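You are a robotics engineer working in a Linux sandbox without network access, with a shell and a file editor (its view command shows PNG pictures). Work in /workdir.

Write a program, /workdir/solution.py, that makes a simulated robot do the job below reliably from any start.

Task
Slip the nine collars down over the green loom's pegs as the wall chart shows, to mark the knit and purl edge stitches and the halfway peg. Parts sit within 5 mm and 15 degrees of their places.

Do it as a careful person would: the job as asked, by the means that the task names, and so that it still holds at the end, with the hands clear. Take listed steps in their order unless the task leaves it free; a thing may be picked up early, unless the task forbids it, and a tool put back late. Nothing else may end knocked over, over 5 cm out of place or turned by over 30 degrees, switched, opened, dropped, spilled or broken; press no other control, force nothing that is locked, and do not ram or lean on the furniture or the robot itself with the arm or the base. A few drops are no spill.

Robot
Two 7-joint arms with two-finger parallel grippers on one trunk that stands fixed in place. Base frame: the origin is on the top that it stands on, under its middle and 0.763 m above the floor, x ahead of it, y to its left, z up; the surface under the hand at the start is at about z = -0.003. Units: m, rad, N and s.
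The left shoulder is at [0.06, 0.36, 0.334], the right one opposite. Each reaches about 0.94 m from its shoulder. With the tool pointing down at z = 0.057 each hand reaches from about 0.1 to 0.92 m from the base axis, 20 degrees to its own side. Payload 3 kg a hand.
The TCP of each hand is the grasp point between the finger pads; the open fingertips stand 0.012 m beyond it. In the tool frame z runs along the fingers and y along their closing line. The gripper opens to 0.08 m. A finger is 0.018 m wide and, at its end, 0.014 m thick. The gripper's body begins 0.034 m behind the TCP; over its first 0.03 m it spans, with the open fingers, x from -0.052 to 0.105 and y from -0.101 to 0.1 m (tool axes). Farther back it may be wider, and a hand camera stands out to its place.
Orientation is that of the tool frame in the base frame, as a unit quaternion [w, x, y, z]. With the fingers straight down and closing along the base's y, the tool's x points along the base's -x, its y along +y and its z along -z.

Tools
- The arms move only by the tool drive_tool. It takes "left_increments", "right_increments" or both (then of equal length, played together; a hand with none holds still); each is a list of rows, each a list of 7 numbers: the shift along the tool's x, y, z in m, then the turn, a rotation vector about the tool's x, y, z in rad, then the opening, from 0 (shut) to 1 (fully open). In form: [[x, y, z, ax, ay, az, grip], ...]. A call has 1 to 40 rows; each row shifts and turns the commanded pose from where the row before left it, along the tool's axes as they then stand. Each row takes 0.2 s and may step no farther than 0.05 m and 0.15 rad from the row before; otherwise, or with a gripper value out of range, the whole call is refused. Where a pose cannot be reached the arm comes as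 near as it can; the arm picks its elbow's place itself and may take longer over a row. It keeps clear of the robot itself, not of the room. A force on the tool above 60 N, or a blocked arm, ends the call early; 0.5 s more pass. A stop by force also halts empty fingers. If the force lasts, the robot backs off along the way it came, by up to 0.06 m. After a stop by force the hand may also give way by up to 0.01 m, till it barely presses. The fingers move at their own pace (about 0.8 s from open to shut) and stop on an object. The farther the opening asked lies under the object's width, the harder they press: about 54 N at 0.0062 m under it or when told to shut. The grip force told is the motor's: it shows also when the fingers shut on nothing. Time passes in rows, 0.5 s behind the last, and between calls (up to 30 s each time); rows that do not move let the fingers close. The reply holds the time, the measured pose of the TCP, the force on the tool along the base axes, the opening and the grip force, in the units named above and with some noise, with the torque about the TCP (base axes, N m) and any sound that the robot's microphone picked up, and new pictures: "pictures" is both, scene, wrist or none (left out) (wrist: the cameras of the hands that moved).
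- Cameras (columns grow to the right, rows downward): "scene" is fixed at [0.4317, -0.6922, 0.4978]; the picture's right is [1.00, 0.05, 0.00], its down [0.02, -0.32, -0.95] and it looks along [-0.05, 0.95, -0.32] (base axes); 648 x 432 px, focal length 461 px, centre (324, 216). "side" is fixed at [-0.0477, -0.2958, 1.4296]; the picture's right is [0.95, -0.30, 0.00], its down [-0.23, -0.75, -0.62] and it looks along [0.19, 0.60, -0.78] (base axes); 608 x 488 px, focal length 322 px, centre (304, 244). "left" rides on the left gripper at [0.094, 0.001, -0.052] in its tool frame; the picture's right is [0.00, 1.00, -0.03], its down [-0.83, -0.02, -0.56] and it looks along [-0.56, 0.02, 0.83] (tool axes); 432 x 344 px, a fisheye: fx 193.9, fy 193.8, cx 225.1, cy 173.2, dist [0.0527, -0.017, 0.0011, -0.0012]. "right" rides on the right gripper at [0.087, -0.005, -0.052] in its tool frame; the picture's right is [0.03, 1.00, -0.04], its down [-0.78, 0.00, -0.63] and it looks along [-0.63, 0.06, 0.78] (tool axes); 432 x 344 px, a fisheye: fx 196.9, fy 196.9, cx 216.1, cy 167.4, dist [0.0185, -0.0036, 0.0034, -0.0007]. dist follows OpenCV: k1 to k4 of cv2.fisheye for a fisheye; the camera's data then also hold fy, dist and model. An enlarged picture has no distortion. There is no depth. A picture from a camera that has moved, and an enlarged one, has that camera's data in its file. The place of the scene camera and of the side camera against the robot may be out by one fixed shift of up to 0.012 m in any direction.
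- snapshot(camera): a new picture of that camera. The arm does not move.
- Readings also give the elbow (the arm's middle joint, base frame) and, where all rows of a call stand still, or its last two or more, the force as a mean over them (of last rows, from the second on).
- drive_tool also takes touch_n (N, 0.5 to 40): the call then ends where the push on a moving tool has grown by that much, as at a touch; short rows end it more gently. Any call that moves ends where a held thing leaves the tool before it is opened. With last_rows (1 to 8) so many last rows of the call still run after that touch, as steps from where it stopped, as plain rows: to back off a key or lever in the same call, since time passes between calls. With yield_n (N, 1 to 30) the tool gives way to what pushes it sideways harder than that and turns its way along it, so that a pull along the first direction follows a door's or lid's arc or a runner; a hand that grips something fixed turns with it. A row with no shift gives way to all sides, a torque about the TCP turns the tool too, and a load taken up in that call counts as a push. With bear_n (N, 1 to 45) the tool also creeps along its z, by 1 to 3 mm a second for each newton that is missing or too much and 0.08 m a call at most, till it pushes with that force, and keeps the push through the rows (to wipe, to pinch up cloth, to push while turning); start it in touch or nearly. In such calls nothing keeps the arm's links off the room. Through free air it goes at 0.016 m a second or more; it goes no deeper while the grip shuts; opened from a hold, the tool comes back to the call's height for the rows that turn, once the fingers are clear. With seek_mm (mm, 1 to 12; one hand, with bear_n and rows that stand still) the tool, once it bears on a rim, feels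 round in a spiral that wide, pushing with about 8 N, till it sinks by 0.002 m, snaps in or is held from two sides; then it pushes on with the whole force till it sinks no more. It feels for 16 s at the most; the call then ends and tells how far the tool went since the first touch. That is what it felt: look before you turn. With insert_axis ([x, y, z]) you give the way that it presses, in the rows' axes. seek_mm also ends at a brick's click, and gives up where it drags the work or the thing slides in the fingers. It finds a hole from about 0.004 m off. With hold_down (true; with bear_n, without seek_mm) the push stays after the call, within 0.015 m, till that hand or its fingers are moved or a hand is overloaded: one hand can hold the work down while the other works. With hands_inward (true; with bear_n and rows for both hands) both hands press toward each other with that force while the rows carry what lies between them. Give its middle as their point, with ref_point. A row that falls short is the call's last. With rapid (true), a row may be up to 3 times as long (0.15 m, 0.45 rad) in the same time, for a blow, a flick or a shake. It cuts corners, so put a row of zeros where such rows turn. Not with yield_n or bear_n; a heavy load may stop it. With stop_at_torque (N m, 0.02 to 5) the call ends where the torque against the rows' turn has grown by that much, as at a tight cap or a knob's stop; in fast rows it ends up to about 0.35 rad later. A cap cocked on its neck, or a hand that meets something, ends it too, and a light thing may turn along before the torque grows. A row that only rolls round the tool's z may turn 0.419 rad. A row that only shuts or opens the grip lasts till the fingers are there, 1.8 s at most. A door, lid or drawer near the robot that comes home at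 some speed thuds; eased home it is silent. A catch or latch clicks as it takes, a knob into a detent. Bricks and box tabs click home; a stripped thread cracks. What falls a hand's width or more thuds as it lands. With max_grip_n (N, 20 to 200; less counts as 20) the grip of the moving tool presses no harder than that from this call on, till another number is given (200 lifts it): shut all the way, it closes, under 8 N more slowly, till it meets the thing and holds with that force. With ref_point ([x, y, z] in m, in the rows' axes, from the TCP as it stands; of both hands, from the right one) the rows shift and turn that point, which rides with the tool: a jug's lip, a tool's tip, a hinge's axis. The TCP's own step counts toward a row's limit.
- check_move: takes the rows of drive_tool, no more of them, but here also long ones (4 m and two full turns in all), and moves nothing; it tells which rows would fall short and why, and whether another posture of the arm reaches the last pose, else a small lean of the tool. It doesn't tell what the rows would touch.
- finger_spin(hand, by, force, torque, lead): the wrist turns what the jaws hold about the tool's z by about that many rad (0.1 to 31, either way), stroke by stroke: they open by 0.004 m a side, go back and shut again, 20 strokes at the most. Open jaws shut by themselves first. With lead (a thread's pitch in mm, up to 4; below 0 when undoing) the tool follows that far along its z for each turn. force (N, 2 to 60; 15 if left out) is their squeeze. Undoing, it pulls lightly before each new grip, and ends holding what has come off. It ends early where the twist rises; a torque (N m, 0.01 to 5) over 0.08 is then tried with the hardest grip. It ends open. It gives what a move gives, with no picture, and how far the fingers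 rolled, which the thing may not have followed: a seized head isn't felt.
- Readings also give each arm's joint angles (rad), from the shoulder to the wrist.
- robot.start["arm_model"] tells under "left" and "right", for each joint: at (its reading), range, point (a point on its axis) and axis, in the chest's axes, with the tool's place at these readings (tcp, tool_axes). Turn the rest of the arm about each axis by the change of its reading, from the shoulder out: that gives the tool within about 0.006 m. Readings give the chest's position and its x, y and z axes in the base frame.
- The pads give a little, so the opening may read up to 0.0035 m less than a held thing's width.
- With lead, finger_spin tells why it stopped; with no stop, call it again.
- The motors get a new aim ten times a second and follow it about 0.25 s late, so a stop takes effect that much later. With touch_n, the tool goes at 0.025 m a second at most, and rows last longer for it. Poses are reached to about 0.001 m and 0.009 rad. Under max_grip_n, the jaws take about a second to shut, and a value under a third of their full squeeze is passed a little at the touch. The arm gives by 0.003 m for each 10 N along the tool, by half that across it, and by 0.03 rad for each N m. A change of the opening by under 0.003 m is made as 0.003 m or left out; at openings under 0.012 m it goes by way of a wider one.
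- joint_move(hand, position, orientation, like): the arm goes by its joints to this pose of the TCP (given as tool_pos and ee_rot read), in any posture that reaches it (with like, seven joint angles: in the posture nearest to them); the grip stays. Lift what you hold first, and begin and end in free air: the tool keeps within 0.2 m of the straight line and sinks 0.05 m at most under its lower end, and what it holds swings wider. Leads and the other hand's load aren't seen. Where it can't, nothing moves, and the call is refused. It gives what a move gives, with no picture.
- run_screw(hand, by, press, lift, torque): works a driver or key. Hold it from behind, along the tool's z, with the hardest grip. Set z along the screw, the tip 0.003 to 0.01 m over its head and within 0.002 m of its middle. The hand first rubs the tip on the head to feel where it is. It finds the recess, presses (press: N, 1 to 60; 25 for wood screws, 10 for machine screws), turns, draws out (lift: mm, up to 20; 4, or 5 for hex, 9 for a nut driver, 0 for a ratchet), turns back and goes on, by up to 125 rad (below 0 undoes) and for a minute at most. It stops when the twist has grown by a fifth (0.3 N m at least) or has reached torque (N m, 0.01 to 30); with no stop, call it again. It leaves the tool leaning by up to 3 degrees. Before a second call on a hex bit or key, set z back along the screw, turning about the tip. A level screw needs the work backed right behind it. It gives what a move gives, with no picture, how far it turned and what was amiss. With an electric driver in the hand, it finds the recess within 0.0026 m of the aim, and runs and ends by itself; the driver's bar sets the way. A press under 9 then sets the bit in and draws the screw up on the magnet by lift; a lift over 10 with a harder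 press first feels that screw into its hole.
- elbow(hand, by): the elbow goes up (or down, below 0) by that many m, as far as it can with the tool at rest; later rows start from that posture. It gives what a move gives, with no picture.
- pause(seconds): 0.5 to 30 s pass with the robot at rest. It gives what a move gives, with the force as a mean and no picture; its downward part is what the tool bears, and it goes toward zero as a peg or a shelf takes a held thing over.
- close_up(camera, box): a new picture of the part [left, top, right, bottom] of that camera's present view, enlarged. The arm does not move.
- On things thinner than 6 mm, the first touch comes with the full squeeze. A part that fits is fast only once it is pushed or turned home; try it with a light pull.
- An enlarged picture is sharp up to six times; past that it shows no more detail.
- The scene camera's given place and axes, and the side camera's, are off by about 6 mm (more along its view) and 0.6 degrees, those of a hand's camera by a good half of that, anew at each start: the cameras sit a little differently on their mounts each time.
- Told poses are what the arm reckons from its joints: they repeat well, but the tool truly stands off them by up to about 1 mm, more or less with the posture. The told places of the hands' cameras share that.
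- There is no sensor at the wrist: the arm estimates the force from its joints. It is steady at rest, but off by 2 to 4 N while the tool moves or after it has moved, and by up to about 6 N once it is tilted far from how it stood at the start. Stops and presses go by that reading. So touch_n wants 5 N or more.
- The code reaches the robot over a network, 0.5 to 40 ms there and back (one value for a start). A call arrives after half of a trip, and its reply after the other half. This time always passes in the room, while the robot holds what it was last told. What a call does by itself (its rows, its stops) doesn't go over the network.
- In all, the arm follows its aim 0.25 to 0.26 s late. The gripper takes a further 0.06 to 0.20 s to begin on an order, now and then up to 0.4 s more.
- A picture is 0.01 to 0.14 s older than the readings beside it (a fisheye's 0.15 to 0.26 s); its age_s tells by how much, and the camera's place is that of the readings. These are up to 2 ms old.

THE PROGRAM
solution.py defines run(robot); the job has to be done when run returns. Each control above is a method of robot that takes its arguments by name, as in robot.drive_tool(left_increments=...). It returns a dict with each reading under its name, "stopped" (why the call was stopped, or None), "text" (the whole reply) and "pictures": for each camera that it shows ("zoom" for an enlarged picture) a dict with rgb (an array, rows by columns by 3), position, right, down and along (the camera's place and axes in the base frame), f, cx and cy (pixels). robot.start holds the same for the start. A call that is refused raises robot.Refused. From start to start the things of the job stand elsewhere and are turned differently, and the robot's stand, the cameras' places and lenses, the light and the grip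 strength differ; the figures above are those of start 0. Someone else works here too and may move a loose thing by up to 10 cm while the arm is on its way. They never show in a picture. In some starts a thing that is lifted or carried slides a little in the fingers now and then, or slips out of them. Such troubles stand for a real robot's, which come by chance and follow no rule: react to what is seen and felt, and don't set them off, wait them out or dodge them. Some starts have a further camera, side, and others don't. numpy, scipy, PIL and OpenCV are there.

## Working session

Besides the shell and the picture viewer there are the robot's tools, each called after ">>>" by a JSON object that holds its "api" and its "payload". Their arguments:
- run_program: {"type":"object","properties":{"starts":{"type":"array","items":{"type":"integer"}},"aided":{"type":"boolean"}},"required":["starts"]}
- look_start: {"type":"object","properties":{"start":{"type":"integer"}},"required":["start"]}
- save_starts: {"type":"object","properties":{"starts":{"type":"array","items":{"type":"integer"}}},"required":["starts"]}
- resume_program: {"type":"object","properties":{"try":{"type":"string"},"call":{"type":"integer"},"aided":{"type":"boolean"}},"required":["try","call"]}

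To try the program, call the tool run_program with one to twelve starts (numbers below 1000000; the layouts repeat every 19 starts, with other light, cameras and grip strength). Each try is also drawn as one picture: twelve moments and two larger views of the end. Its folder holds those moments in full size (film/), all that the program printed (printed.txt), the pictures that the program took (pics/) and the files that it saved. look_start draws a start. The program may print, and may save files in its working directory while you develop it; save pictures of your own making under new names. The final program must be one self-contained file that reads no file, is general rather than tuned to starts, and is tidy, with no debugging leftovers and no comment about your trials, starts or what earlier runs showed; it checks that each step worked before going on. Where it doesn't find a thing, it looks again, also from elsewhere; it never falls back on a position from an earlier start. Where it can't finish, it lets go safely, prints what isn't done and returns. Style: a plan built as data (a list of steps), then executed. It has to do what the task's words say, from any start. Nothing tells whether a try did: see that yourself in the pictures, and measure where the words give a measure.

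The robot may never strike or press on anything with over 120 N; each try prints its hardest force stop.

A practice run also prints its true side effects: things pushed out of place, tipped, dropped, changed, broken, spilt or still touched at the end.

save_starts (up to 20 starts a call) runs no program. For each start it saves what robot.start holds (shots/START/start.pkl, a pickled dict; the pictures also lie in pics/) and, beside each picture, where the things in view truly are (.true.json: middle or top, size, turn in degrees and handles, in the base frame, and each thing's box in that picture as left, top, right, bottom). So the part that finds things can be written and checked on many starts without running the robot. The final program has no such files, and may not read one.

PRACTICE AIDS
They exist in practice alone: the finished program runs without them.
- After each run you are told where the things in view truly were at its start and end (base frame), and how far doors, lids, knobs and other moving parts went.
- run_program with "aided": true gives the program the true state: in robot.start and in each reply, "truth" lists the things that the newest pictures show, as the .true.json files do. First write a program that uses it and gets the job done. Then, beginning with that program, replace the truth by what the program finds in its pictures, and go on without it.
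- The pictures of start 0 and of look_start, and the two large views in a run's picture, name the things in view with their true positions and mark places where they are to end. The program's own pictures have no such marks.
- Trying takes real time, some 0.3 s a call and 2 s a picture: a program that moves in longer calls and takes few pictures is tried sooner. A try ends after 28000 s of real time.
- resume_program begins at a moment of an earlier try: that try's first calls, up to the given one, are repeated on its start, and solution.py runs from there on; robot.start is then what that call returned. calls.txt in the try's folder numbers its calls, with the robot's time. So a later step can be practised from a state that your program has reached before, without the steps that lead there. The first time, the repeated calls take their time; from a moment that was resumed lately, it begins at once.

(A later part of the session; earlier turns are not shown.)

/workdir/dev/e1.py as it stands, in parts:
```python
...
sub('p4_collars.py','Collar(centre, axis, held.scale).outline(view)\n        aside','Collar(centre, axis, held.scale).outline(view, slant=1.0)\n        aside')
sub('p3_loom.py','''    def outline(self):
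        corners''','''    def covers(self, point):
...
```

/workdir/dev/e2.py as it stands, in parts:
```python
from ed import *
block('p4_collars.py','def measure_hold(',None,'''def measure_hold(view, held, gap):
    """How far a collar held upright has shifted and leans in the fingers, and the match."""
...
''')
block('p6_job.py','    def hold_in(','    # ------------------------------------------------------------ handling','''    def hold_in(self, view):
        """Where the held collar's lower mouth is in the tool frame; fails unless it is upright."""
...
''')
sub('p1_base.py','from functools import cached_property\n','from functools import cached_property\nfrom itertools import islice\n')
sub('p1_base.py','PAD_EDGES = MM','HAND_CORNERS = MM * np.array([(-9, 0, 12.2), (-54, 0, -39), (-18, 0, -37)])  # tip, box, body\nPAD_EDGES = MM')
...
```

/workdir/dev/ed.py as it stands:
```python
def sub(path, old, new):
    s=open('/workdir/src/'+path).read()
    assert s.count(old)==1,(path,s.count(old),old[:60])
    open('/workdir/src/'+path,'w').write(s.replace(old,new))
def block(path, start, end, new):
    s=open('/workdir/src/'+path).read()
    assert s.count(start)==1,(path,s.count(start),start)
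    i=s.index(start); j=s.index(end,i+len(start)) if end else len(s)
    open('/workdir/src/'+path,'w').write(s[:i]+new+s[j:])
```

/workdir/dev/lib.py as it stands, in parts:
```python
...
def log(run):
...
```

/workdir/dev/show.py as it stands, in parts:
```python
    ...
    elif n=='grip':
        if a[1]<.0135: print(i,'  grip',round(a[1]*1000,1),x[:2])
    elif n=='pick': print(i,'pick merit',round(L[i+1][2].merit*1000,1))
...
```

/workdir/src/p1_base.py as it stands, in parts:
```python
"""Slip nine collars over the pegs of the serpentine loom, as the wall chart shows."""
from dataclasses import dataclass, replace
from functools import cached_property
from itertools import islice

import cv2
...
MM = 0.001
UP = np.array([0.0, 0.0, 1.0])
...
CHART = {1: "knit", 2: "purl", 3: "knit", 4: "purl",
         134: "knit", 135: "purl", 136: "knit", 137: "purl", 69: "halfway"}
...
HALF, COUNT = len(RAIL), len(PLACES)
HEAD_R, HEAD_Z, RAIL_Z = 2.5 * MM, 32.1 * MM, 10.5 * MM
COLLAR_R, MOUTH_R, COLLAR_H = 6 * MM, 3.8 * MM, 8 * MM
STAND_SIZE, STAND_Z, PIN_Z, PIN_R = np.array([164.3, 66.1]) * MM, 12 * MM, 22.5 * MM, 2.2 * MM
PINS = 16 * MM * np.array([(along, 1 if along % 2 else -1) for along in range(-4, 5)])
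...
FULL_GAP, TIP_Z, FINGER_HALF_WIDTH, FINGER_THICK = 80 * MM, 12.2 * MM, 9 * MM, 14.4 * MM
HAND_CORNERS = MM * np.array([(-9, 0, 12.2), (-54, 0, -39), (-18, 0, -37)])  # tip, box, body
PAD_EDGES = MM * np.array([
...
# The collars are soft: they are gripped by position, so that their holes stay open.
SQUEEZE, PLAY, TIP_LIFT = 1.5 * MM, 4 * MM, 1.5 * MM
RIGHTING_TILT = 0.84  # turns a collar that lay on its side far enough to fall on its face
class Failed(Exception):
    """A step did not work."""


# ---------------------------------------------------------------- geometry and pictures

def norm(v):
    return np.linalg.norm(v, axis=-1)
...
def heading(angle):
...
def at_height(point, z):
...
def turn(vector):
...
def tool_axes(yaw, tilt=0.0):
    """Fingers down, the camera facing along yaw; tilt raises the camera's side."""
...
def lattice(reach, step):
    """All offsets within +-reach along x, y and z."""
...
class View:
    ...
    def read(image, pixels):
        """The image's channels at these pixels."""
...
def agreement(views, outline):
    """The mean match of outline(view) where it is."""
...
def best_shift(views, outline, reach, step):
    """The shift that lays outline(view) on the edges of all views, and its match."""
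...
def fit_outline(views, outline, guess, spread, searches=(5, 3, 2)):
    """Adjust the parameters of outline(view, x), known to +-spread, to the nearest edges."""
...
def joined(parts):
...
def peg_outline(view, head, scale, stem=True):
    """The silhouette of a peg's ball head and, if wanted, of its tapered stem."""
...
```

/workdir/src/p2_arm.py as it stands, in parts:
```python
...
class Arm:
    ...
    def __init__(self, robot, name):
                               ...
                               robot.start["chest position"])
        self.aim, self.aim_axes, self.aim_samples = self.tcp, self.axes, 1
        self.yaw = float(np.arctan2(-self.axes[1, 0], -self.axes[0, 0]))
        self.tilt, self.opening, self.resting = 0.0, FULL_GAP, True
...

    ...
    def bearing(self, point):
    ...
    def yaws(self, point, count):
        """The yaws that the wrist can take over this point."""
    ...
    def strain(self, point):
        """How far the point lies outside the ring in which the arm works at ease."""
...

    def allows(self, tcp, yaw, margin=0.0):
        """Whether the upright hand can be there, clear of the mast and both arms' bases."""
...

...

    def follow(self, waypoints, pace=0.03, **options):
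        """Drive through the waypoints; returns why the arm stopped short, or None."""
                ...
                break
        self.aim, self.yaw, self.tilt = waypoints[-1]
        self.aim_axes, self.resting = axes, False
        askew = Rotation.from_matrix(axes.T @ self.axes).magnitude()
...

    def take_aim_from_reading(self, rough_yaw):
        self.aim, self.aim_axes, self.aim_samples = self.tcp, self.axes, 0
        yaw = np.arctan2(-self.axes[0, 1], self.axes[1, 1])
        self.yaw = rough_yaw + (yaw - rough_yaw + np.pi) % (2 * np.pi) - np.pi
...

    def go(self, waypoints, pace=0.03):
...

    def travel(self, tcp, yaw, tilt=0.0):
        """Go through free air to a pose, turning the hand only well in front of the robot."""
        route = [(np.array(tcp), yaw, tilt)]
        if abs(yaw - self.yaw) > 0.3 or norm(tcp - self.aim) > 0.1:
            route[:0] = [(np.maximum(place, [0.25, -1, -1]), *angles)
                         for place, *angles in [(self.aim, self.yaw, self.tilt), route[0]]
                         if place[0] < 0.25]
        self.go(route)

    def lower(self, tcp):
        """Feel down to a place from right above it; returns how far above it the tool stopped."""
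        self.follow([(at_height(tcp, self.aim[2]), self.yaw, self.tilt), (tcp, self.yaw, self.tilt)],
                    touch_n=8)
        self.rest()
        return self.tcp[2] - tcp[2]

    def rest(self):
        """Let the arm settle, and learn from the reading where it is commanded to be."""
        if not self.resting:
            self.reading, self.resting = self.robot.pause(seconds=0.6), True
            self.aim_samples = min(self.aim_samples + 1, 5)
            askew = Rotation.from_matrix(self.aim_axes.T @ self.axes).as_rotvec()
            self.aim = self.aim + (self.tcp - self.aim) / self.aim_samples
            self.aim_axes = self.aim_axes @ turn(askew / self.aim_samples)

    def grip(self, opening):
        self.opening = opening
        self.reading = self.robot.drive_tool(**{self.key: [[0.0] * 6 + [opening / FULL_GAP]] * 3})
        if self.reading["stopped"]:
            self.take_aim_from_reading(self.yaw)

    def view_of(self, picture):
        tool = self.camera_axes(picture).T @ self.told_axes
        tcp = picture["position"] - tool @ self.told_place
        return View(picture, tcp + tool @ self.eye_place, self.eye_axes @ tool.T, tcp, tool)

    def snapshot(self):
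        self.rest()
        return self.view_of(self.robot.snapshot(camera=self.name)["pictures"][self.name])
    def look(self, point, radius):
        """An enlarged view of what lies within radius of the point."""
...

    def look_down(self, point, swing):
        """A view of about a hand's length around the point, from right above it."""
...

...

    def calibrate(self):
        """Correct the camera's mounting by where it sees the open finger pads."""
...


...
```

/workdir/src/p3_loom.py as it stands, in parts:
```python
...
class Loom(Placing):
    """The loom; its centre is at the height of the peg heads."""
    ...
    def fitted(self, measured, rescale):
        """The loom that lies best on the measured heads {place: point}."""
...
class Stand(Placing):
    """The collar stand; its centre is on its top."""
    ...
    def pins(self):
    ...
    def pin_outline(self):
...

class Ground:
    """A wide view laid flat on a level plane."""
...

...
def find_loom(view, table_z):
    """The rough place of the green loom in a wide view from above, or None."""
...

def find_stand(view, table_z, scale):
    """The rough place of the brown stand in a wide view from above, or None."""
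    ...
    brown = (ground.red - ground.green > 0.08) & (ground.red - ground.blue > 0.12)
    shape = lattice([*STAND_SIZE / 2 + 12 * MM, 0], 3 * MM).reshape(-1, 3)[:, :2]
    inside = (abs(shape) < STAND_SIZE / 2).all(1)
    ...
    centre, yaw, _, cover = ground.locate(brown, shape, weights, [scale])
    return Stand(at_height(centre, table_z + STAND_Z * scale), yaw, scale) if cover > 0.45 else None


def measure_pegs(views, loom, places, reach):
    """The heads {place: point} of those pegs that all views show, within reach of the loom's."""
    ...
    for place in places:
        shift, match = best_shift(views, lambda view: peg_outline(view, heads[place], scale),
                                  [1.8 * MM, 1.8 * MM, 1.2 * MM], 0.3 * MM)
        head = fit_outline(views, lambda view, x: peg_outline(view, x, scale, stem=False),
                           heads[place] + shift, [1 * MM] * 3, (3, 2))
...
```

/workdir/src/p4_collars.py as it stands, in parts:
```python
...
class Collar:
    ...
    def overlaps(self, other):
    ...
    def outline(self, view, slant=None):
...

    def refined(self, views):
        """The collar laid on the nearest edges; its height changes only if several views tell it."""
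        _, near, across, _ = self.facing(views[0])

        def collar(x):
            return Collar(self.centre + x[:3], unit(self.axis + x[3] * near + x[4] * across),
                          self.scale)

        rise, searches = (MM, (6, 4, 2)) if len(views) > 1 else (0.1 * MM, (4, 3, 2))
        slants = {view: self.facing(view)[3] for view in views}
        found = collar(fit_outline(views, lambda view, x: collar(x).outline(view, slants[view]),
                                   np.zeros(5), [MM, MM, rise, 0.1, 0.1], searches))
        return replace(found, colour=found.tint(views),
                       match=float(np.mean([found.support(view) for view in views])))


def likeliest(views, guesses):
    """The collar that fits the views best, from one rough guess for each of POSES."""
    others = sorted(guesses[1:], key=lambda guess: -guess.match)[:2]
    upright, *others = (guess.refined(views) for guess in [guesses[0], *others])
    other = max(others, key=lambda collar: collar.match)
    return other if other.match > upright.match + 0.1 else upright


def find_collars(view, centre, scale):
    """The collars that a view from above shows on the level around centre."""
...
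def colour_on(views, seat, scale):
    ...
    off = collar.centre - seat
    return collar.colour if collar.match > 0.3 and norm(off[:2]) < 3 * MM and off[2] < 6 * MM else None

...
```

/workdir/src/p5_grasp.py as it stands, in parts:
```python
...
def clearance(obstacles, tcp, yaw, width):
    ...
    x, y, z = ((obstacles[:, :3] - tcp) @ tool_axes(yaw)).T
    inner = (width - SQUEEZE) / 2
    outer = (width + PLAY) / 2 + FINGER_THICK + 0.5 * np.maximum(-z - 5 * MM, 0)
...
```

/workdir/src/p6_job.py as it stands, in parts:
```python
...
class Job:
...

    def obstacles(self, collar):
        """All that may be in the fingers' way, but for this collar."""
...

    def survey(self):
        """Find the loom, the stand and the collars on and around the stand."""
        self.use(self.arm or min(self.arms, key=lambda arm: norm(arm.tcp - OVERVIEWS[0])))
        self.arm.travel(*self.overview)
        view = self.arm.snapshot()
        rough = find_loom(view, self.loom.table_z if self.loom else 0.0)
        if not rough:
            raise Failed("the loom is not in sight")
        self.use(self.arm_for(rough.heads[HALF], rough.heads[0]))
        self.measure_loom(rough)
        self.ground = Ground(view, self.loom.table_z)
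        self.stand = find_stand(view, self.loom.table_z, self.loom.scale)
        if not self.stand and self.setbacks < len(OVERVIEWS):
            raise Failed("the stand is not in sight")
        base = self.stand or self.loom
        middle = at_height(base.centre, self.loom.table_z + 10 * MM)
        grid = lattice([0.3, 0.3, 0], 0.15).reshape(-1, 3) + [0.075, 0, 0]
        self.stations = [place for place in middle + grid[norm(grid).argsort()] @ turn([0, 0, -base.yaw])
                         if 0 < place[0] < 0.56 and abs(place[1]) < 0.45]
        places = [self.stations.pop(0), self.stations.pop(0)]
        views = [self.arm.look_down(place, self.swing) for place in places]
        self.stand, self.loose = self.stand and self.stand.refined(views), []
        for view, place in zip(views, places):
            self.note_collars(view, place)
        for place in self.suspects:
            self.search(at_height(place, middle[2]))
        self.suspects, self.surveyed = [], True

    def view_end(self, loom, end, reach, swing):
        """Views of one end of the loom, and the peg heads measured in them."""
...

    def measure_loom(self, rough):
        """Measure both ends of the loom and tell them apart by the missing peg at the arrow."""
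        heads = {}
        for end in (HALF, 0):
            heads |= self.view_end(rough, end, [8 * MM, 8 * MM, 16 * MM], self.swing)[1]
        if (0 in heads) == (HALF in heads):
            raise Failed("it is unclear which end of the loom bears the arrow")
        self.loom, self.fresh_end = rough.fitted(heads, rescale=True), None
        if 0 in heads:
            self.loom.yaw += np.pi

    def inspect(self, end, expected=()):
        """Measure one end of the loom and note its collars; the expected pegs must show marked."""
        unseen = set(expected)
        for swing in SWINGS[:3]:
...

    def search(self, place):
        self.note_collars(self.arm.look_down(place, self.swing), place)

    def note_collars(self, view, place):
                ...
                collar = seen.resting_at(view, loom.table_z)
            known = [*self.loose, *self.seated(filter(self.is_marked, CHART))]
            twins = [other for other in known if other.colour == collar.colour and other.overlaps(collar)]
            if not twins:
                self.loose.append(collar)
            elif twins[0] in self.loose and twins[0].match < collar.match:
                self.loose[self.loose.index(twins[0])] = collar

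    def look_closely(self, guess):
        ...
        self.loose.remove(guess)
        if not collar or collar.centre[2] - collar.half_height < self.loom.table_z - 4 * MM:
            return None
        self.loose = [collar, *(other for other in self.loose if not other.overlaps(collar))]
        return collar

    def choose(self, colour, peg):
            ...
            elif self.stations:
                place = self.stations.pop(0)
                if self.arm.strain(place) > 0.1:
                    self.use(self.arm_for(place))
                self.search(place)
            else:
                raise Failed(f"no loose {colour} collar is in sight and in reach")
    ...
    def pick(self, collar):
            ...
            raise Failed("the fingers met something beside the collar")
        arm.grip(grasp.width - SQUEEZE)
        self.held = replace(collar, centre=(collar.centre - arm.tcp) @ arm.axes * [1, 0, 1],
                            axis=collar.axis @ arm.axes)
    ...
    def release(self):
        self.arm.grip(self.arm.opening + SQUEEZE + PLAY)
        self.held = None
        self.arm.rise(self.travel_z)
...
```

```bash
cd /workdir && cat > dev/e3.py <<'E'
from ed import *
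# ---- arm
sub('p2_arm.py','''        self.aim, self.aim_axes, self.aim_samples = self.tcp, self.axes, 1
''','''        self.aim, self.aim_axes = self.tcp, self.axes  # the commanded pose, as far as it is known
        self.aim_doubt, self.aim_samples = MM, 1
''')
block('p2_arm.py','    def allows(','    def follow(','''    def allows(self, tcp, yaw, tilt=0.0, margin=0.0):
        """Whether the hand can be there, clear of the mast and both arms' bases."""
        balls = tcp + HAND_BALLS[:, :3] @ tool_axes(yaw, tilt).T
        columns = np.array([np.zeros(2), self.shoulder[:2], self.shoulder[:2] * [1, -1]])
        room = norm(np.maximum(balls[:, None, :2] - columns, [0, -np.inf])) - [0.06, 0.095, 0.095]
        return self.strain(tcp) < 0.045 and (room - HAND_BALLS[:, 3:]).min() > margin

    def can_take(self, poses):
        """Whether the arm can travel to the first of these poses and on through the others."""
        rows, _ = self.rows(self.route(*poses[0]) + poses[1:], pace=0.2, turn_pace=0.6)
        return "would fall short" not in self.robot.check_move(**{self.key: rows})["text"]

    def vantage(self, point, beyond, swing, tilt, sides):
        """Poses with the TCP about so far beyond the point and so far to either side of it."""
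        wanted = self.bearing(point) + swing
        options = sorted(product(lattice([0.1, 0.1, 0], 0.025).reshape(-1, 3), self.yaws(point, 24)),
                         key=lambda option: norm(option[0]) + 0.01 * abs(option[1] - wanted))
        options = ([(point + shift + beyond * heading(yaw) + side * heading(yaw + np.pi / 2), yaw, tilt)
                    for side in sides] for shift, yaw in options)
        allowed = (poses for poses in options if all(self.allows(*pose) for pose in poses))
        for poses in islice(allowed, 0, 60, 3):
            poses.sort(key=lambda pose: norm(pose[0] - self.aim))
            if self.can_take(poses):
                return poses
        raise OutOfReach("a place to look at is out of reach")

    def route(self, tcp, yaw, tilt):
        """Waypoints to a pose that turn the hand only well in front of the robot."""
        ends = [(self.aim, self.yaw, self.tilt), (np.array(tcp), yaw, tilt)]
        if abs(yaw - self.yaw) < 0.3 and norm(tcp - self.aim) < 0.1:
            return ends[1:]
        return [(np.maximum(place, [0.26, -1, -1]), *angles)
                for place, *angles in ends if place[0] < 0.26] + ends[1:]

    def rows(self, waypoints, pace, turn_pace=0.11):
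        """Rows of drive_tool through waypoints (tcp, yaw, tilt) from the commanded pose."""
        rows, place, axes = [], self.aim, self.aim_axes
        start = np.array([*self.aim, self.yaw, self.tilt])
        for tcp, yaw, tilt in waypoints:
            end = np.array([*tcp, yaw, tilt])
            count = int(max(norm((end - start)[:3]) / pace, norm((end - start)[3:]) / turn_pace)) + 1
            for pose in np.linspace(start, end, count + 1)[1:]:
                spin = Rotation.from_matrix(axes.T @ tool_axes(*pose[3:])).as_rotvec()
                spin *= min(1.0, 1.3 * turn_pace / (norm(spin) + 1e-12))
                rows.append(np.r_[(pose[:3] - place) @ axes, spin, self.opening / FULL_GAP].tolist())
                place, axes = pose[:3], axes @ turn(spin)
            start = end
        return rows, axes

''')
sub('p2_arm.py','def allows(self, tcp, yaw, tilt=0.0, margin=0.0)','def allows(self, tcp, yaw, tilt=0.0)')
sub('p2_arm.py','(room - HAND_BALLS[:, 3:]).min() > margin','(room > HAND_BALLS[:, 3:]).all()')
sub('p2_arm.py','''        self.aim, self.yaw, self.tilt = waypoints[-1]
''','''        self.aim_doubt = np.hypot(self.aim_doubt, 0.005 * norm(waypoints[-1][0] - self.aim))
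        self.aim, self.yaw, self.tilt = waypoints[-1]
''')
sub('p2_arm.py','''        self.aim, self.aim_axes, self.aim_samples = self.tcp, self.axes, 0
''','''        self.aim, self.aim_axes, self.aim_doubt, self.aim_samples = self.tcp, self.axes, 5 * MM, 0
''')
block('p2_arm.py','    def travel(','    def view_of','''    def travel(self, tcp, yaw, tilt=0.0):
        self.go(self.route(tcp, yaw, tilt))

    def lower(self, tcp):
        """Feel down to a place from right above it; returns how far above it the tool stopped."""
        self.rest()
        self.follow([(at_height(tcp, self.aim[2]), self.yaw, self.tilt), (tcp, self.yaw, self.tilt)],
                    touch_n=8)
        self.rest()
        return self.tcp[2] - tcp[2]

    def rest(self):
        """Let the arm settle, and learn from the reading where it is commanded to be."""
        if not self.resting:
            self.reading, self.resting = self.robot.pause(seconds=0.6), True
            trust = 1 / (1 + (0.5 * MM / self.aim_doubt) ** 2)
            self.aim = self.aim + trust * (self.tcp - self.aim)
            self.aim_doubt *= np.sqrt(1 - trust)
            self.aim_samples = min(self.aim_samples + 1, 6)
            askew = Rotation.from_matrix(self.aim_axes.T @ self.axes).as_rotvec()
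            self.aim_axes = self.aim_axes @ turn(askew / self.aim_samples)

    def grip(self, opening):
        """Move the fingers and wait till they are there; shutting, till they press steadily."""
        shutting, self.opening, gaps = opening < self.opening, opening, []
        self.reading = self.robot.drive_tool(**{self.key: [[0.0] * 6 + [opening / FULL_GAP]] * 3})
        if self.reading["stopped"]:
            self.take_aim_from_reading(self.yaw)
        for _ in range(10):
            pressing = self.reading[self.name + "_gripper_force"] > 0.45
            there = abs(self.gap - opening) < 1.5 * MM and (pressing or not shutting)
            gaps = gaps[-2:] + [self.gap] if there else []
            if len(gaps) >= (3 if shutting else 1) and np.ptp(gaps) < 0.25 * MM:
                return True
            self.reading = self.robot.pause(seconds=0.7)
        return False

''')
block('p2_arm.py','    def look_down(','    def calibrate','''    def look_from(self, poses, point, radius):
        for pose in poses:
            self.travel(*pose)
            yield self.look(point, radius)

    def look_down(self, point, swing):
        """A view of about a hand's length around the point, from right above it."""
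        poses = self.vantage(point + 0.125 * UP, 0.074, swing, tilt=0.3, sides=[0])
        return next(self.look_from(poses, point, 0.105))

    def look_twice(self, point, radius, swing):
        """Two close views of the point from places side by side."""
        poses = self.vantage(point + 0.065 * UP, 0.04, swing, tilt=0.0, sides=[-0.028, 0.028])
        return list(self.look_from(poses, point, radius))

''')
sub('p1_base.py','import islice\n','import islice, product\n')
sub('p1_base.py','HAND_CORNERS = MM','''HAND_BALLS = MM * np.array([*((0, y, -50, 30) for y in range(-100, 101, 50)),  # x, y, z, radius
                            (110, 0, -50, 30), (0, 0, -280, 70)])
HAND_CORNERS = MM''')
sub('p1_base.py','SQUEEZE, PLAY, TIP_LIFT = 1.5 * MM, 4 * MM, 1.5 * MM','SQUEEZES = MM * np.array([1.55, 1.9, 1.7, 2.3])\nPLAY, TIP_LIFT = 4 * MM, 1.5 * MM')
sub('p1_base.py','''    """A step did not work."""
''','''    """A step did not work."""


class OutOfReach(Failed):
    """The arm in use cannot get to a place."""
''')
sub('p5_grasp.py','(width - SQUEEZE)','(width - SQUEEZES[0])')
# ---- loom, stand
sub('p4_collars.py','collar.match > 0.3 and norm','collar.match > 0.16 and norm')
block('p3_loom.py','    def refined(self, views):','class Ground','''    def refined(self, views):
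        """The stand laid on its edges in closer views and turned so that its pins match, or None."""
        def stand(x):
            return Stand(at_height(x, self.centre[2]), x[2], self.scale)

        def match(candidate):
            return agreement(views, lambda view: candidate.pin_outline())

        x = fit_outline(views, lambda view, x: stand(x).outline(), [*self.centre[:2], self.yaw],
                        [4 * MM, 4 * MM, 0.05], (15, 8, 3))
        best = max(stand(x), stand(x + [0, 0, np.pi]), key=match)
        return best if match(best) > 0.25 else None

    def tracked(self, views, place):
        """The stand shifted to where close views of a place show its edges and pins."""
        points, tangents = joined([self.outline(), self.pin_outline()])
        near = norm(points - place) < 0.033
        if near.sum() < 30:
            return self
        shift, match = best_shift(views, lambda view: (points[near], tangents[near]),
                                  [6 * MM, 6 * MM, 1.2 * MM], 0.4 * MM)
        return replace(self, centre=self.centre + shift * [1, 1, 0]) if match > 0.5 else self


''')
block('p3_loom.py','def find_stand(','    shape = lattice','''def find_stand(view, loom):
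    """The rough place of the brown stand near the loom in a wide view from above, or None."""
    scale, z = loom.scale, loom.table_z + STAND_Z * loom.scale
    ground = Ground(view, z)
    brown = (ground.red - ground.green > 0.08) & (ground.red - ground.blue > 0.12)
    brown &= (ground.green < -0.15) & (ground.points[..., 0] > 0)
    brown &= norm(ground.points - loom.centre) < 0.42
''')
sub('p3_loom.py','Stand(at_height(centre, table_z + STAND_Z * scale), yaw','Stand(at_height(centre, z), yaw')
sub('p3_loom.py','def measure_pegs(','''def peg_near(views, head, scale):
    """The shift to the likeliest peg right by this head, and its match."""
    return best_shift(views, lambda view: peg_outline(view, head, scale),
                      [1.8 * MM, 1.8 * MM, 1.2 * MM], 0.3 * MM)


def measure_pegs(''')
sub('p3_loom.py','''        shift, match = best_shift(views, lambda view: peg_outline(view, heads[place], scale),
                                  [1.8 * MM, 1.8 * MM, 1.2 * MM], 0.3 * MM)
''','''        shift, match = peg_near(views, heads[place], scale)
''')
# ---- job
block('p6_job.py','    def survey(','    def view_end','''    def survey(self):
        """Find the loom, the stand and the collars on and around the stand."""
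        self.use(self.arm or min(self.arms, key=lambda arm: norm(arm.tcp - OVERVIEWS[0])))
        self.arm.opening = FULL_GAP
        self.arm.travel(*self.overview)
        view = self.arm.snapshot()
        rough = find_loom(view, self.loom.table_z if self.loom else 0.0)
        if not rough:
            raise Failed("the loom is not in sight")
        self.use(self.arm_for(rough.heads[HALF], rough.heads[0]))
        self.measure_loom(rough)
        self.ground, self.stand = Ground(view, self.loom.table_z), find_stand(view, self.loom)
        base = self.stand or self.loom
        middle = at_height(base.centre, self.loom.table_z + 10 * MM)
        grid = lattice([0.3, 0.3, 0], 0.15).reshape(-1, 3) + [0.075, 0, 0]
        self.stations = [place for place in middle + grid[norm(grid).argsort()] @ turn([0, 0, -base.yaw])
                         if 0 < place[0] < 0.56 and abs(place[1]) < 0.45]
        views = [self.look_down(place) for place in self.stations[:2]]
        self.stand, self.loose = self.stand and self.stand.refined(views), []
        if not self.stand and self.setbacks < len(OVERVIEWS):
            raise Failed("the stand is not in sight")
        for view, place in zip(views, self.stations):
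            self.note_collars(view, place)
        for place in self.suspects:
            if min(norm((place - station)[:2]) for station in self.stations[:2]) > 0.06:
                self.search(at_height(place, middle[2]))
        self.suspects, self.surveyed = [], True

''')
block('p6_job.py','    def measure_loom(','    def inspect','''    def measure_loom(self, rough):
        """Measure both ends of the loom and tell them apart by the missing peg at the arrow."""
        heads, pegged = {}, {}
        for end in (HALF, 0):
            views, seen = self.view_end(rough, end, [8 * MM, 8 * MM, 16 * MM], self.swing)
            _, pegged[end] = peg_near(views, rough.fitted(seen, rescale=False).heads[end], rough.scale)
            heads |= seen
        if abs(pegged[0] - pegged[HALF]) < 0.17 or min(pegged.values()) > 0.45:
            raise Failed("it is unclear which end of the loom bears the arrow")
        self.loom, self.fresh_end = rough.fitted(heads, rescale=True), None
        if pegged[0] > pegged[HALF]:
            self.loom.yaw += np.pi

''')
sub('p6_job.py','''    def search(self, place):
        self.note_collars(self.arm.look_down(place, self.swing), place)
''','''    def look_down(self, place):
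        if self.arm.strain(place) > 0.1:
            self.use(self.arm_for(place))
        return self.arm.look_down(place, self.swing)

    def search(self, place):
        with suppress(OutOfReach):
            self.note_collars(self.look_down(place), place)
''')
sub('p1_base.py','from dataclasses','from contextlib import suppress\nfrom dataclasses')
sub('p6_job.py','''                place = self.stations.pop(0)
                if self.arm.strain(place) > 0.1:
                    self.use(self.arm_for(place))
                self.search(place)
''','''                self.search(self.stations.pop(0))
''')
sub('p6_job.py','''            known = [*self.loose, *self.seated(filter(self.is_marked, CHART))]
            twins = [other for other in known if other.colour == collar.colour and other.overlaps(collar)]
            if not twins:
                self.loose.append(collar)
            elif twins[0] in self.loose and twins[0].match < collar.match:
                self.loose[self.loose.index(twins[0])] = collar
''','''            twins = [other for other in self.loose if other.overlaps(collar)]
            if not self.is_placed(collar) and all(twin.match < collar.match for twin in twins):
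                self.add_loose(collar)

    def add_loose(self, collar):
        self.loose = [collar, *(other for other in self.loose if not other.overlaps(collar))]
''')
sub('p6_job.py','''        if not collar or collar.centre[2] - collar.half_height < self.loom.table_z - 4 * MM:
            return None
        self.loose = [collar, *(other for other in self.loose if not other.overlaps(collar))]
        return collar
''','''        self.stand = self.stand and self.stand.tracked(views, guess.centre)
        flat = collar and collar.centre[2] - collar.half_height < self.loom.table_z - 4 * MM
        if not collar or flat or self.is_placed(collar):
            return None
        self.add_loose(collar)
        return collar
''')
sub('p6_job.py','''    def obstacles(self''','''    def is_placed(self, collar):
        return any(map(collar.overlaps, self.seated(filter(self.is_marked, CHART))))

    def obstacles(self''')
sub('p6_job.py','''        arm.grip(grasp.width - SQUEEZE)
''','''        for squeeze in SQUEEZES:
            if arm.grip(grasp.width - squeeze):
                break
            arm.grip(grasp.width + PLAY)
        else:
            raise Failed("the fingers do not feel the collar")
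''')
sub('p6_job.py','''        self.arm.grip(self.arm.opening + SQUEEZE + PLAY)
''','''        if not self.arm.grip(self.arm.opening + SQUEEZES[0] + PLAY):
            self.arm.grip(self.arm.opening + PLAY)
''')
E
python3 dev/e3.py && cat > dev/s4.py <<'E'
from lib import *
for run in sys.argv[1:]:
  L=log(run); st=None
  for i,(n,a,r,x) in enumerate(L):
    if n=='find_loom': loom=r
    if n=='find_stand':
        lo=a[1] if len(a)==2 else Loom(at_height(loom.centre,a[1]+HEAD_Z*a[2]),0,a[2])
        r=find_stand(a[0],lo); fc=[e[1][0] for e in L[i+1:i+3] if e[0]=='find_collars']
        st=r and len(fc)==2 and r.refined(fc); print(run[-3:],i,'stand',r and r.centre*1000, st and st.centre*1000)
    if n=='measure_collar' and st:
        points, tangents = joined([st.outline(), st.pin_outline()]); near = norm(points - a[1]) < 0.033
        if near.sum()>=30:
            s,m=best_shift(a[0], lambda view: (points[near], tangents[near]),[6 * MM, 6 * MM, 1.2 * MM], 0.4 * MM); print('   ',i,near.sum(),s*1000,round(m,2))
E
python3 dev/s4.py runs/016_start9 runs/016_start4 runs/016_start10; cat src/p*.py dev/wrap.py > solution.py
```

```text
rt9 5 stand [219.52 124.95   3.67] [219.55 125.07   3.67]
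    12 31 [ 0.  -0.4 -1.2] 0.87
    50 40 [ 0.   0.  -1.2] 0.79
    76 47 [ 0.8  0.8 -1.2] 0.73
rt9 92 stand [220.04 124.86   4.1 ] None
rt9 154 stand [224.52 125.97   3.82] [223.19 125.79   3.82]
    163 41 [ 0.  -0.4 -0.8] 0.83
    197 40 [ 0.4  0.  -1.2] 0.84
    224 39 [ 0.  -0.4 -1.2] 0.77
    248 47 [ 0.   0.4 -1.2] 0.88
    290 38 [ 0.  -0.4 -0.8] 0.79
    292 36 [ 0.4  0.  -1.2] 0.9
rt9 303 stand [222.71 126.11   3.31] None
rt9 331 stand [224.34 126.57   3.78] [223.7  126.17   3.78]
    339 47 [ 0.  -0.4 -0.8] 0.76
rt9 362 stand [223.69 126.31   3.77] False
rt9 368 stand [222.38 126.14   3.02] None
rt9 395 stand [223.05 126.16   3.57] [222.88 126.11   3.57]
    402 35 [-0.4 -0.4 -0.8] 0.7
rt4 5 stand [188.87 -28.01   7.39] [187.52 -27.86   7.39]
    12 37 [-0.4  0.4 -0.8] 0.81
    51 48 [-0.4  0.4 -0.8] 0.71
    77 43 [-0.4 -0.4 -1.2] 0.79
    121 37 [-0.4 -0.4 -1.2] 0.66
    173 37 [-0.4 -0.4 -1.2] 0.75
rt4 202 stand [187.74 -29.66   6.97] [186.82 -28.88   6.97]
    207 46 [ 0.   0.4 -0.8] 0.85
    256 34 [ 0.4  0.  -1.2] 0.74
    280 42 [ 0.   0.8 -0.4] 0.8
t10 5 stand [261.19 -90.44   8.39] [259.26 -94.39   8.39]
    12 43 [-0.8  0.8 -0.4] 0.78
    75 45 [-0.8  0.4 -0.4] 0.76
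    102 44 [-0.4  0.4 -1.2] 0.8
    127 40 [-0.4  0.4 -1.2] 0.87
    153 41 [-0.8  0.  -0.8] 0.85
    177 48 [-0.4  0.  -1.2] 0.8
    202 45 [-0.4  0.4 -1.2] 0.87
    226 41 [-0.8  0.4 -1.2] 0.88
```

```bash
cd /workdir && sed -i 's/2.5 \* MM, 32.1 \* MM, 10.5 \* MM/2.5 * MM, 33.1 * MM, 11.5 * MM/; s/\* MM, 12 \* MM, 22.5 \* MM, 2.2/* MM, 12.2 * MM, 22.7 * MM, 2.2/' src/p1_base.py && grep -n "33.1 \*\|22.7 \*" src/p1_base.py && python3 - <<'E'
s=open('/workdir/dev/show.py').read()
s=s.replace("if a[1]<.0135: print(i,'  grip',round(a[1]*1000,1),x[:2])","if a[1]<.0135 or not r: print(i,'  grip',round(a[1]*1000,1),x[:3],r)")
open('/workdir/dev/show.py','w').write(s)
E
cat src/p*.py dev/wrap.py > solution.py
```

```text
40:HEAD_R, HEAD_Z, RAIL_Z = 2.5 * MM, 33.1 * MM, 11.5 * MM
42:STAND_SIZE, STAND_Z, PIN_Z, PIN_R = np.array([164.3, 66.1]) * MM, 12.2 * MM, 22.7 * MM, 2.2 * MM
```

>>> {"api": "run_program", "payload": {"starts": [9,14,0,1]}}

```text
start 9: the program crashed; ended at 233 s after 220 calls; force stops 0; side effects: collar is still touched; picture: runs/020_start9/film.png
truly, at the start (base frame, m): serpentine knitting loom middle [0.335, 0.245, 0.009], turned -81.0 degrees; knit peg collar middle [0.201, 0.142, 0.008], turned -64.0 degrees; purl peg collar middle [0.254, 0.071, 0.008], turned 17.0 degrees; knit peg collar middle [0.232, 0.145, 0.008], turned 128.0 degrees; purl peg collar middle [0.207, 0.054, 0.008], turned 156.0 degrees; knit peg collar middle [0.216, 0.079, 0.008], turned 124.0 degrees; purl peg collar middle [0.247, 0.105, 0.008], turned 112.0 degrees; knit peg collar middle [0.191, 0.198, 0.008], turned 121.0 degrees; purl peg collar middle [0.161, 0.162, -0.003], turned -78.0 degrees; halfway peg collar middle [0.19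, 0.115, 0.008], turned 48.0 degrees; lamp key middle [0.472, -0.054, 0.004], slid to -0.0 (shut 0.0, open 0.001); bead jar lid middle [0.719, 0.003, 0.08], turned -82.0 degrees; lamp remote middle [0.475, -0.05, -0.003], turned -132.0 degrees; spot key middle [0.458, -0.07, 0.004], slid to -0.0 (shut 0.0, open 0.001); bead jar middle [0.719, 0.003, 0.037], turned -82.0 degrees; crochet hook middle [0.569, 0.191, -0.006], turned -82.0 degrees
truly, at the end (base frame, m): serpentine knitting loom middle [0.335, 0.244, 0.009], turned -81.0 degrees; knit peg collar middle [0.322, 0.146, 0.007], turned -58.0 degrees; purl peg collar middle [0.292, 0.146, 0.009], turned 13.0 degrees; knit peg collar middle [0.29, 0.164, 0.007], turned 160.0 degrees; purl peg collar middle [0.3, 0.108, 0.007], turned -126.0 degrees; knit peg collar middle [0.216, 0.079, 0.008], turned 124.0 degrees; purl peg collar middle [0.247, 0.105, 0.008], turned 112.0 degrees; knit peg collar middle [0.295, 0.127, 0.007], turned 137.0 degrees; purl peg collar middle [0.161, 0.162, 0.042], turned -79.0 degrees; halfway peg collar middle [0.19, 0.115, 0.008], turned 48.0 degrees; collar stand middle [0.22, 0.125, 0.003], turned -77.0 degrees; coil stitch marker middle [0.248, -0.046, -0.008], turned -71.0 degrees; oval stitch marker middle [0.244, -0.061, -0.009], turned -81.0 degrees; ring stitch marker middle [0.244, -0.102, -0.008], turned -39.0 degrees; ring stitch marker middle [0.289, -0.093, -0.008], turned -84.0 degrees; ring stitch marker middle [0.323, -0.1, -0.008], turned 25.0 degrees
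truly, parts that move: lamp key slides from 0 (shut) to 1 (open) mm: -0 at the start, -0 to -0 on the way, -0 at the end; spot key slides from 0 (shut) to 1 (open) mm: -0 at the start, -0 to -0 on the way, -0 at the end
Traceback (most recent call last):
  File "solution.py", line 1347, in run
    try: _run(robot)
         ~~~~^^^^^^^
  File "solution.py", line 1296, in run
    undone = [step for step in PLAN if job.setbacks > PATIENCE or not job.attempt(step)]
                                                                      ~~~~~~~~~~~^^^^^^
  File "solution.py", line 1259, in attempt
    step.action(self, *step.arguments)
    ~~~~~~~~~~~^^^^^^^^^^^^^^^^^^^^^^^
  File "solution.py", line 1232, in mark
    self.lay_ready(self.arm_for(head) if collar.upright else self.arm)
    ~~~~~~~~~~~~~~^^^^^^^^^^^^^^^^^^^^^^^^^^^^^^^^^^^^^^^^^^^^^^^^^^^^
  File "solution.py", line 1215, in lay_ready
    self.set_down(RIGHTING_TILT if lying else 0.0, taker)
    ~~~~~~~~~~~~~^^^^^^^^^^^^^^^^^^^^^^^^^^^^^^^^^^^^^^^^
  File "solution.py", line 1323, in g
    try: r=f(*a,**k)
           ~^^^^^^^^
  File "solution.py", line 1205, in set_down
    if self.arm.can_take(tcp, yaw, tilt):
       ~~~~~~~~~~~~~~~~~^^^^^^^^^^^^^^^^
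TypeError: Arm.can_take() takes 2 positional arguments but 4 were given

start 14: the program ran to its end; ended at 503 s after 450 calls; force stops 0; side effects: none; picture: runs/020_start14/film.png
truly, at the start (base frame, m): serpentine knitting loom middle [0.434, 0.25, 0.015], turned -103.0 degrees; knit peg collar middle [0.231, 0.163, 0.002], turned 83.0 degrees; purl peg collar middle [0.297, 0.121, 0.013], turned -53.0 degrees; knit peg collar middle [0.31, 0.177, 0.013], turned -31.0 degrees; purl peg collar middle [0.321, 0.219, 0.013], turned 22.0 degrees; knit peg collar middle [0.269, 0.125, 0.013], turned -136.0 degrees; purl peg collar middle [0.23, 0.087, 0.002], turned 8.0 degrees; knit peg collar middle [0.282, 0.219, 0.013], turned 171.0 degrees; purl peg collar middle [0.249, 0.233, 0.002], turned 128.0 degrees; halfway peg collar middle [0.276, 0.19, 0.013], turned -180.0 degrees; bead jar lid middle [0.695, -0.136, 0.088], turned -105.0 degrees; crochet hook middle [0.656, 0.066, 0.003], turned -107.0 degrees; hook pot middle [0.75, 0.115, 0.048], turned -97.0 degrees; crochet hook middle [0.617, 0.079, 0.002], turned -99.0 degrees; notions dish middle [0.726, -0.009, 0.014], turned -129.0 degrees; bead jar middle [0.695, -0.136, 0.045], turned -105.0 degrees
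truly, at the end (base frame, m): serpentine knitting loom middle [0.436, 0.253, 0.015], turned -103.0 degrees; knit peg collar middle [0.366, 0.172, 0.013], turned 173.0 degrees; purl peg collar middle [0.363, 0.155, 0.013], turned -75.0 degrees; knit peg collar middle [0.401, 0.21, 0.012], turned 36.0 degrees; purl peg collar middle [0.393, 0.224, 0.012], turned 42.0 degrees; knit peg collar middle [0.393, 0.179, 0.013], turned -145.0 degrees; purl peg collar middle [0.369, 0.188, 0.014], turned 36.0 degrees; knit peg collar middle [0.373, 0.204, 0.013], turned -153.0 degrees; purl peg collar middle [0.397, 0.194, 0.013], turned -146.0 degrees; halfway peg collar middle [0.493, 0.286, 0.012], turned 146.0 degrees; collar stand middle [0.292, 0.188, 0.009], turned -100.0 degrees; spot key middle [0.496, -0.102, 0.011], slid to -0.0 (shut 0.0, open 0.001); lamp key middle [0.517, -0.097, 0.011], slid to -0.0 (shut 0.0, open 0.001); crochet hook middle [0.617, 0.079, 0.002], turned -99.0 degrees; lamp remote middle [0.522, -0.095, 0.005], turned -167.0 degrees; crochet hook middle [0.656, 0.066, 0.003], turned -107.0 degrees
truly, parts that move: spot key slides from 0 (shut) to 1 (open) mm: -0 at the start, -0 to -0 on the way, -0 at the end; lamp key slides from 0 (shut) to 1 (open) mm: -0 at the start, -0 to -0 on the way, -0 at the end; winder crank turns from 0 (shut) to 360 (open) degrees: 0 at the start, 0 to 0 on the way, 0 at the end
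Setback (halfway collar on peg 69): the right collar does not show on pegs [69]
All nine collars are down on their pegs.

start 0: the program crashed; ended at 386 s after 364 calls; force stops 0; side effects: collar is still touched; picture: runs/020_start0/film.png
truly, at the start (base frame, m): serpentine knitting loom middle [0.339, 0.183, 0.013], turned -81.0 degrees; knit peg collar middle [0.226, 0.078, 0.012], turned 89.0 degrees; purl peg collar middle [0.147, 0.13, 0.0], turned -6.0 degrees; knit peg collar middle [0.222, 0.029, 0.012], turned -7.0 degrees; purl peg collar middle [0.184, 0.086, 0.012], turned 100.0 degrees; knit peg collar middle [0.194, 0.048, 0.012], turned 84.0 degrees; purl peg collar middle [0.229, 0.002, 0.012], turned -58.0 degrees; knit peg collar middle [0.186, -0.049, 0.0], turned -114.0 degrees; purl peg collar middle [0.173, -0.02, 0.0], turned 167.0 degrees; halfway peg collar middle [0.203, -0.013, 0.012], turned 157.0 degrees; bead jar lid middle [0.702, -0.048, 0.086], turned -54.0 degrees; crochet hook middle [0.563, 0.048, -0.001], turned -92.0 degrees; bead jar middle [0.702, -0.048, 0.043], turned -54.0 degrees; crochet hook middle [0.617, 0.095, 0.001], turned -86.0 degrees; notions dish middle [0.706, 0.051, 0.013], turned -81.0 degrees; hook pot middle [0.688, 0.175, 0.041], turned -93.0 degrees
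truly, at the end (base frame, m): serpentine knitting loom middle [0.339, 0.183, 0.013], turned -81.0 degrees; knit peg collar middle [0.306, 0.078, 0.011], turned -148.0 degrees; purl peg collar middle [0.302, 0.095, 0.013], turned 39.0 degrees; knit peg collar middle [0.328, 0.095, 0.011], turned 16.0 degrees; purl peg collar middle [0.309, 0.062, 0.011], turned 149.0 degrees; knit peg collar middle [0.299, 0.111, 0.011], turned 91.0 degrees; purl peg collar middle [0.326, 0.112, 0.011], turned -15.0 degrees; knit peg collar middle [0.324, 0.128, 0.011], turned -18.0 degrees; purl peg collar middle [0.388, 0.064, 0.043], turned 178.0 degrees; halfway peg collar middle [0.204, -0.012, 0.012], turned 157.0 degrees; crochet hook middle [0.563, 0.048, -0.001], turned -92.0 degrees; collar stand middle [0.211, 0.029, 0.007], turned -79.0 degrees; crochet hook middle [0.617, 0.095, 0.001], turned -86.0 degrees; lamp remote middle [0.502, -0.137, 0.003], turned -83.0 degrees; lamp key middle [0.503, -0.142, 0.009], slid to -0.0 (shut 0.0, open 0.001); spot key middle [0.506, -0.164, 0.009], slid to -0.0 (shut 0.0, open 0.001)
truly, parts that move: lamp key slides from 0 (shut) to 1 (open) mm: -0 at the start, -0 to -0 on the way, -0 at the end; spot key slides from 0 (shut) to 1 (open) mm: -0 at the start, -0 to -0 on the way, -0 at the end; reset key slides from 0 (shut) to 1 (open) mm: -0 at the start, -0 to -0 on the way, -0 at the end; count key slides from 0 (shut) to 1 (open) mm: -0 at the start, -0 to -0 on the way, -0 at the end
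Setback (purl collar on peg 135): the right collar does not show on pegs [135]
Setback (purl collar on peg 137): stopped in row 4 (right hand): the held thing left the tool; the commanded pose is now the measured one
Traceback (most recent call last):
  File "solution.py", line 1347, in run
    try: _run(robot)
         ~~~~^^^^^^^
  File "solution.py", line 1296, in run
    undone = [step for step in PLAN if job.setbacks > PATIENCE or not job.attempt(step)]
                                                                      ~~~~~~~~~~~^^^^^^
  File "solution.py", line 1257, in attempt
    self.get_clear()
    ~~~~~~~~~~~~~~^^
  File "solution.py", line 1249, in get_clear
    self.set_down(0.0, self.arm)
    ~~~~~~~~~~~~~^^^^^^^^^^^^^^^
  File "solution.py", line 1323, in g
    try: r=f(*a,**k)
           ~^^^^^^^^
  File "solution.py", line 1205, in set_down
    if self.arm.can_take(tcp, yaw, tilt):
       ~~~~~~~~~~~~~~~~~^^^^^^^^^^^^^^^^
TypeError: Arm.can_take() takes 2 positional arguments but 4 were given

start 1: the program crashed; ended at 262 s after 259 calls; force stops 0; side effects: collar is still touched; picture: runs/020_start1/film.png
truly, at the start (base frame, m): serpentine knitting loom middle [0.416, 0.113, 0.012], turned -93.0 degrees; purl peg collar middle [0.285, -0.005, 0.011], turned 156.0 degrees; purl peg collar middle [0.277, -0.04, 0.011], turned -93.0 degrees; spot key middle [0.546, -0.231, 0.008], slid to -0.0 (shut 0.0, open 0.001); lamp key middle [0.558, -0.213, 0.008], slid to -0.0 (shut 0.0, open 0.001); lamp remote middle [0.56, -0.208, 0.001], turned -122.0 degrees; bead jar lid middle [0.735, -0.178, 0.084], turned -100.0 degrees; leftover yarn middle [0.63, -0.354, 0.013]; bead jar middle [0.735, -0.178, 0.042],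 turned -100.0 degrees; pattern sheet middle [0.672, 0.271, -0.005], its own corners [[0.589, 0.369, -0.005], [0.608, 0.16, -0.005], [0.755, 0.173, -0.005], [0.737, 0.382, -0.005]], 100% lying open; ring stitch marker middle [0.333, -0.246, -0.004], turned -15.0 degrees; winder spindle middle [0.701, -0.524, 0.075], turned to 0.0 degrees (shut 0.0, open 360.0); crochet hook middle [0.584, 0.027, -0.002], turned -88.0 degrees; knitted swatch middle [0.342, -0.368, 0.0], its own corners [[0.237, -0.275, 0.0], [0.242, -0.461, 0.001], [0.44, -0.456, 0.0], [0.434, -0.269, 0.0]], 100% lying open; pencil middle [0.703, 0.117, -0.001], turned -17.0 degrees; crochet hook middle [0.638, 0.034, -0.001], turned -71.0 degrees
truly, at the end (base frame, m): serpentine knitting loom middle [0.415, 0.114, 0.012], turned -93.0 degrees; knit peg collar middle [0.359, 0.05, 0.01], turned 43.0 degrees; purl peg collar middle [0.356, 0.034, 0.012], turned 136.0 degrees; knit peg collar middle [0.357, 0.016, 0.01], turned -38.0 degrees; knit peg collar middle [0.384, 0.028, 0.01], turned -164.0 degrees; purl peg collar middle [0.385, 0.045, 0.01], turned -44.0 degrees; knit peg collar middle [0.386, 0.063, 0.041], turned -87.0 degrees; purl peg collar middle [0.358, -0.002, 0.01], turned 115.0 degrees; collar stand middle [0.263, -0.018, 0.006], turned -83.0 degrees; crochet hook middle [0.584, 0.027, -0.002], turned -88.0 degrees; crochet hook middle [0.638, 0.034, -0.001], turned -71.0 degrees; ring stitch marker middle [0.296, -0.232, -0.004], turned -106.0 degrees; ring stitch marker middle [0.333, -0.246, -0.004], turned -15.0 degrees; pencil middle [0.703, 0.117, -0.001], turned -17.0 degrees; lamp remote middle [0.56, -0.208, 0.001], turned -122.0 degrees; lamp key middle [0.558, -0.213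, 0.008], slid to -0.0 (shut 0.0, open 0.001)
truly, parts that move: spot key slides from 0 (shut) to 1 (open) mm: -0 at the start, -0 to -0 on the way, -0 at the end; lamp key slides from 0 (shut) to 1 (open) mm: -0 at the start, -0 to -0 on the way, -0 at the end; winder spindle turns from 0 (shut) to 360 (open) degrees: 0 at the start, 0 to 0 on the way, 0 at the end; yarn scale tare button slides from 0 (shut) to 2 (open) mm: -0 at the start, -0 to -0 on the way, -0 at the end
Setback (knit collar on peg 136): the collar has moved between the fingers
Traceback (most recent call last):
  File "solution.py", line 1347, in run
    try: _run(robot)
         ~~~~^^^^^^^
  File "solution.py", line 1296, in run
    undone = [step for step in PLAN if job.setbacks > PATIENCE or not job.attempt(step)]
                                                                      ~~~~~~~~~~~^^^^^^
  File "solution.py", line 1257, in attempt
    self.get_clear()
    ~~~~~~~~~~~~~~^^
  File "solution.py", line 1249, in get_clear
    self.set_down(0.0, self.arm)
    ~~~~~~~~~~~~~^^^^^^^^^^^^^^^
  File "solution.py", line 1323, in g
    try: r=f(*a,**k)
           ~^^^^^^^^
  File "solution.py", line 1205, in set_down
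    if self.arm.can_take(tcp, yaw, tilt):
       ~~~~~~~~~~~~~~~~~^^^^^^^^^^^^^^^^
TypeError: Arm.can_take() takes 2 positional arguments but 4 were given
```

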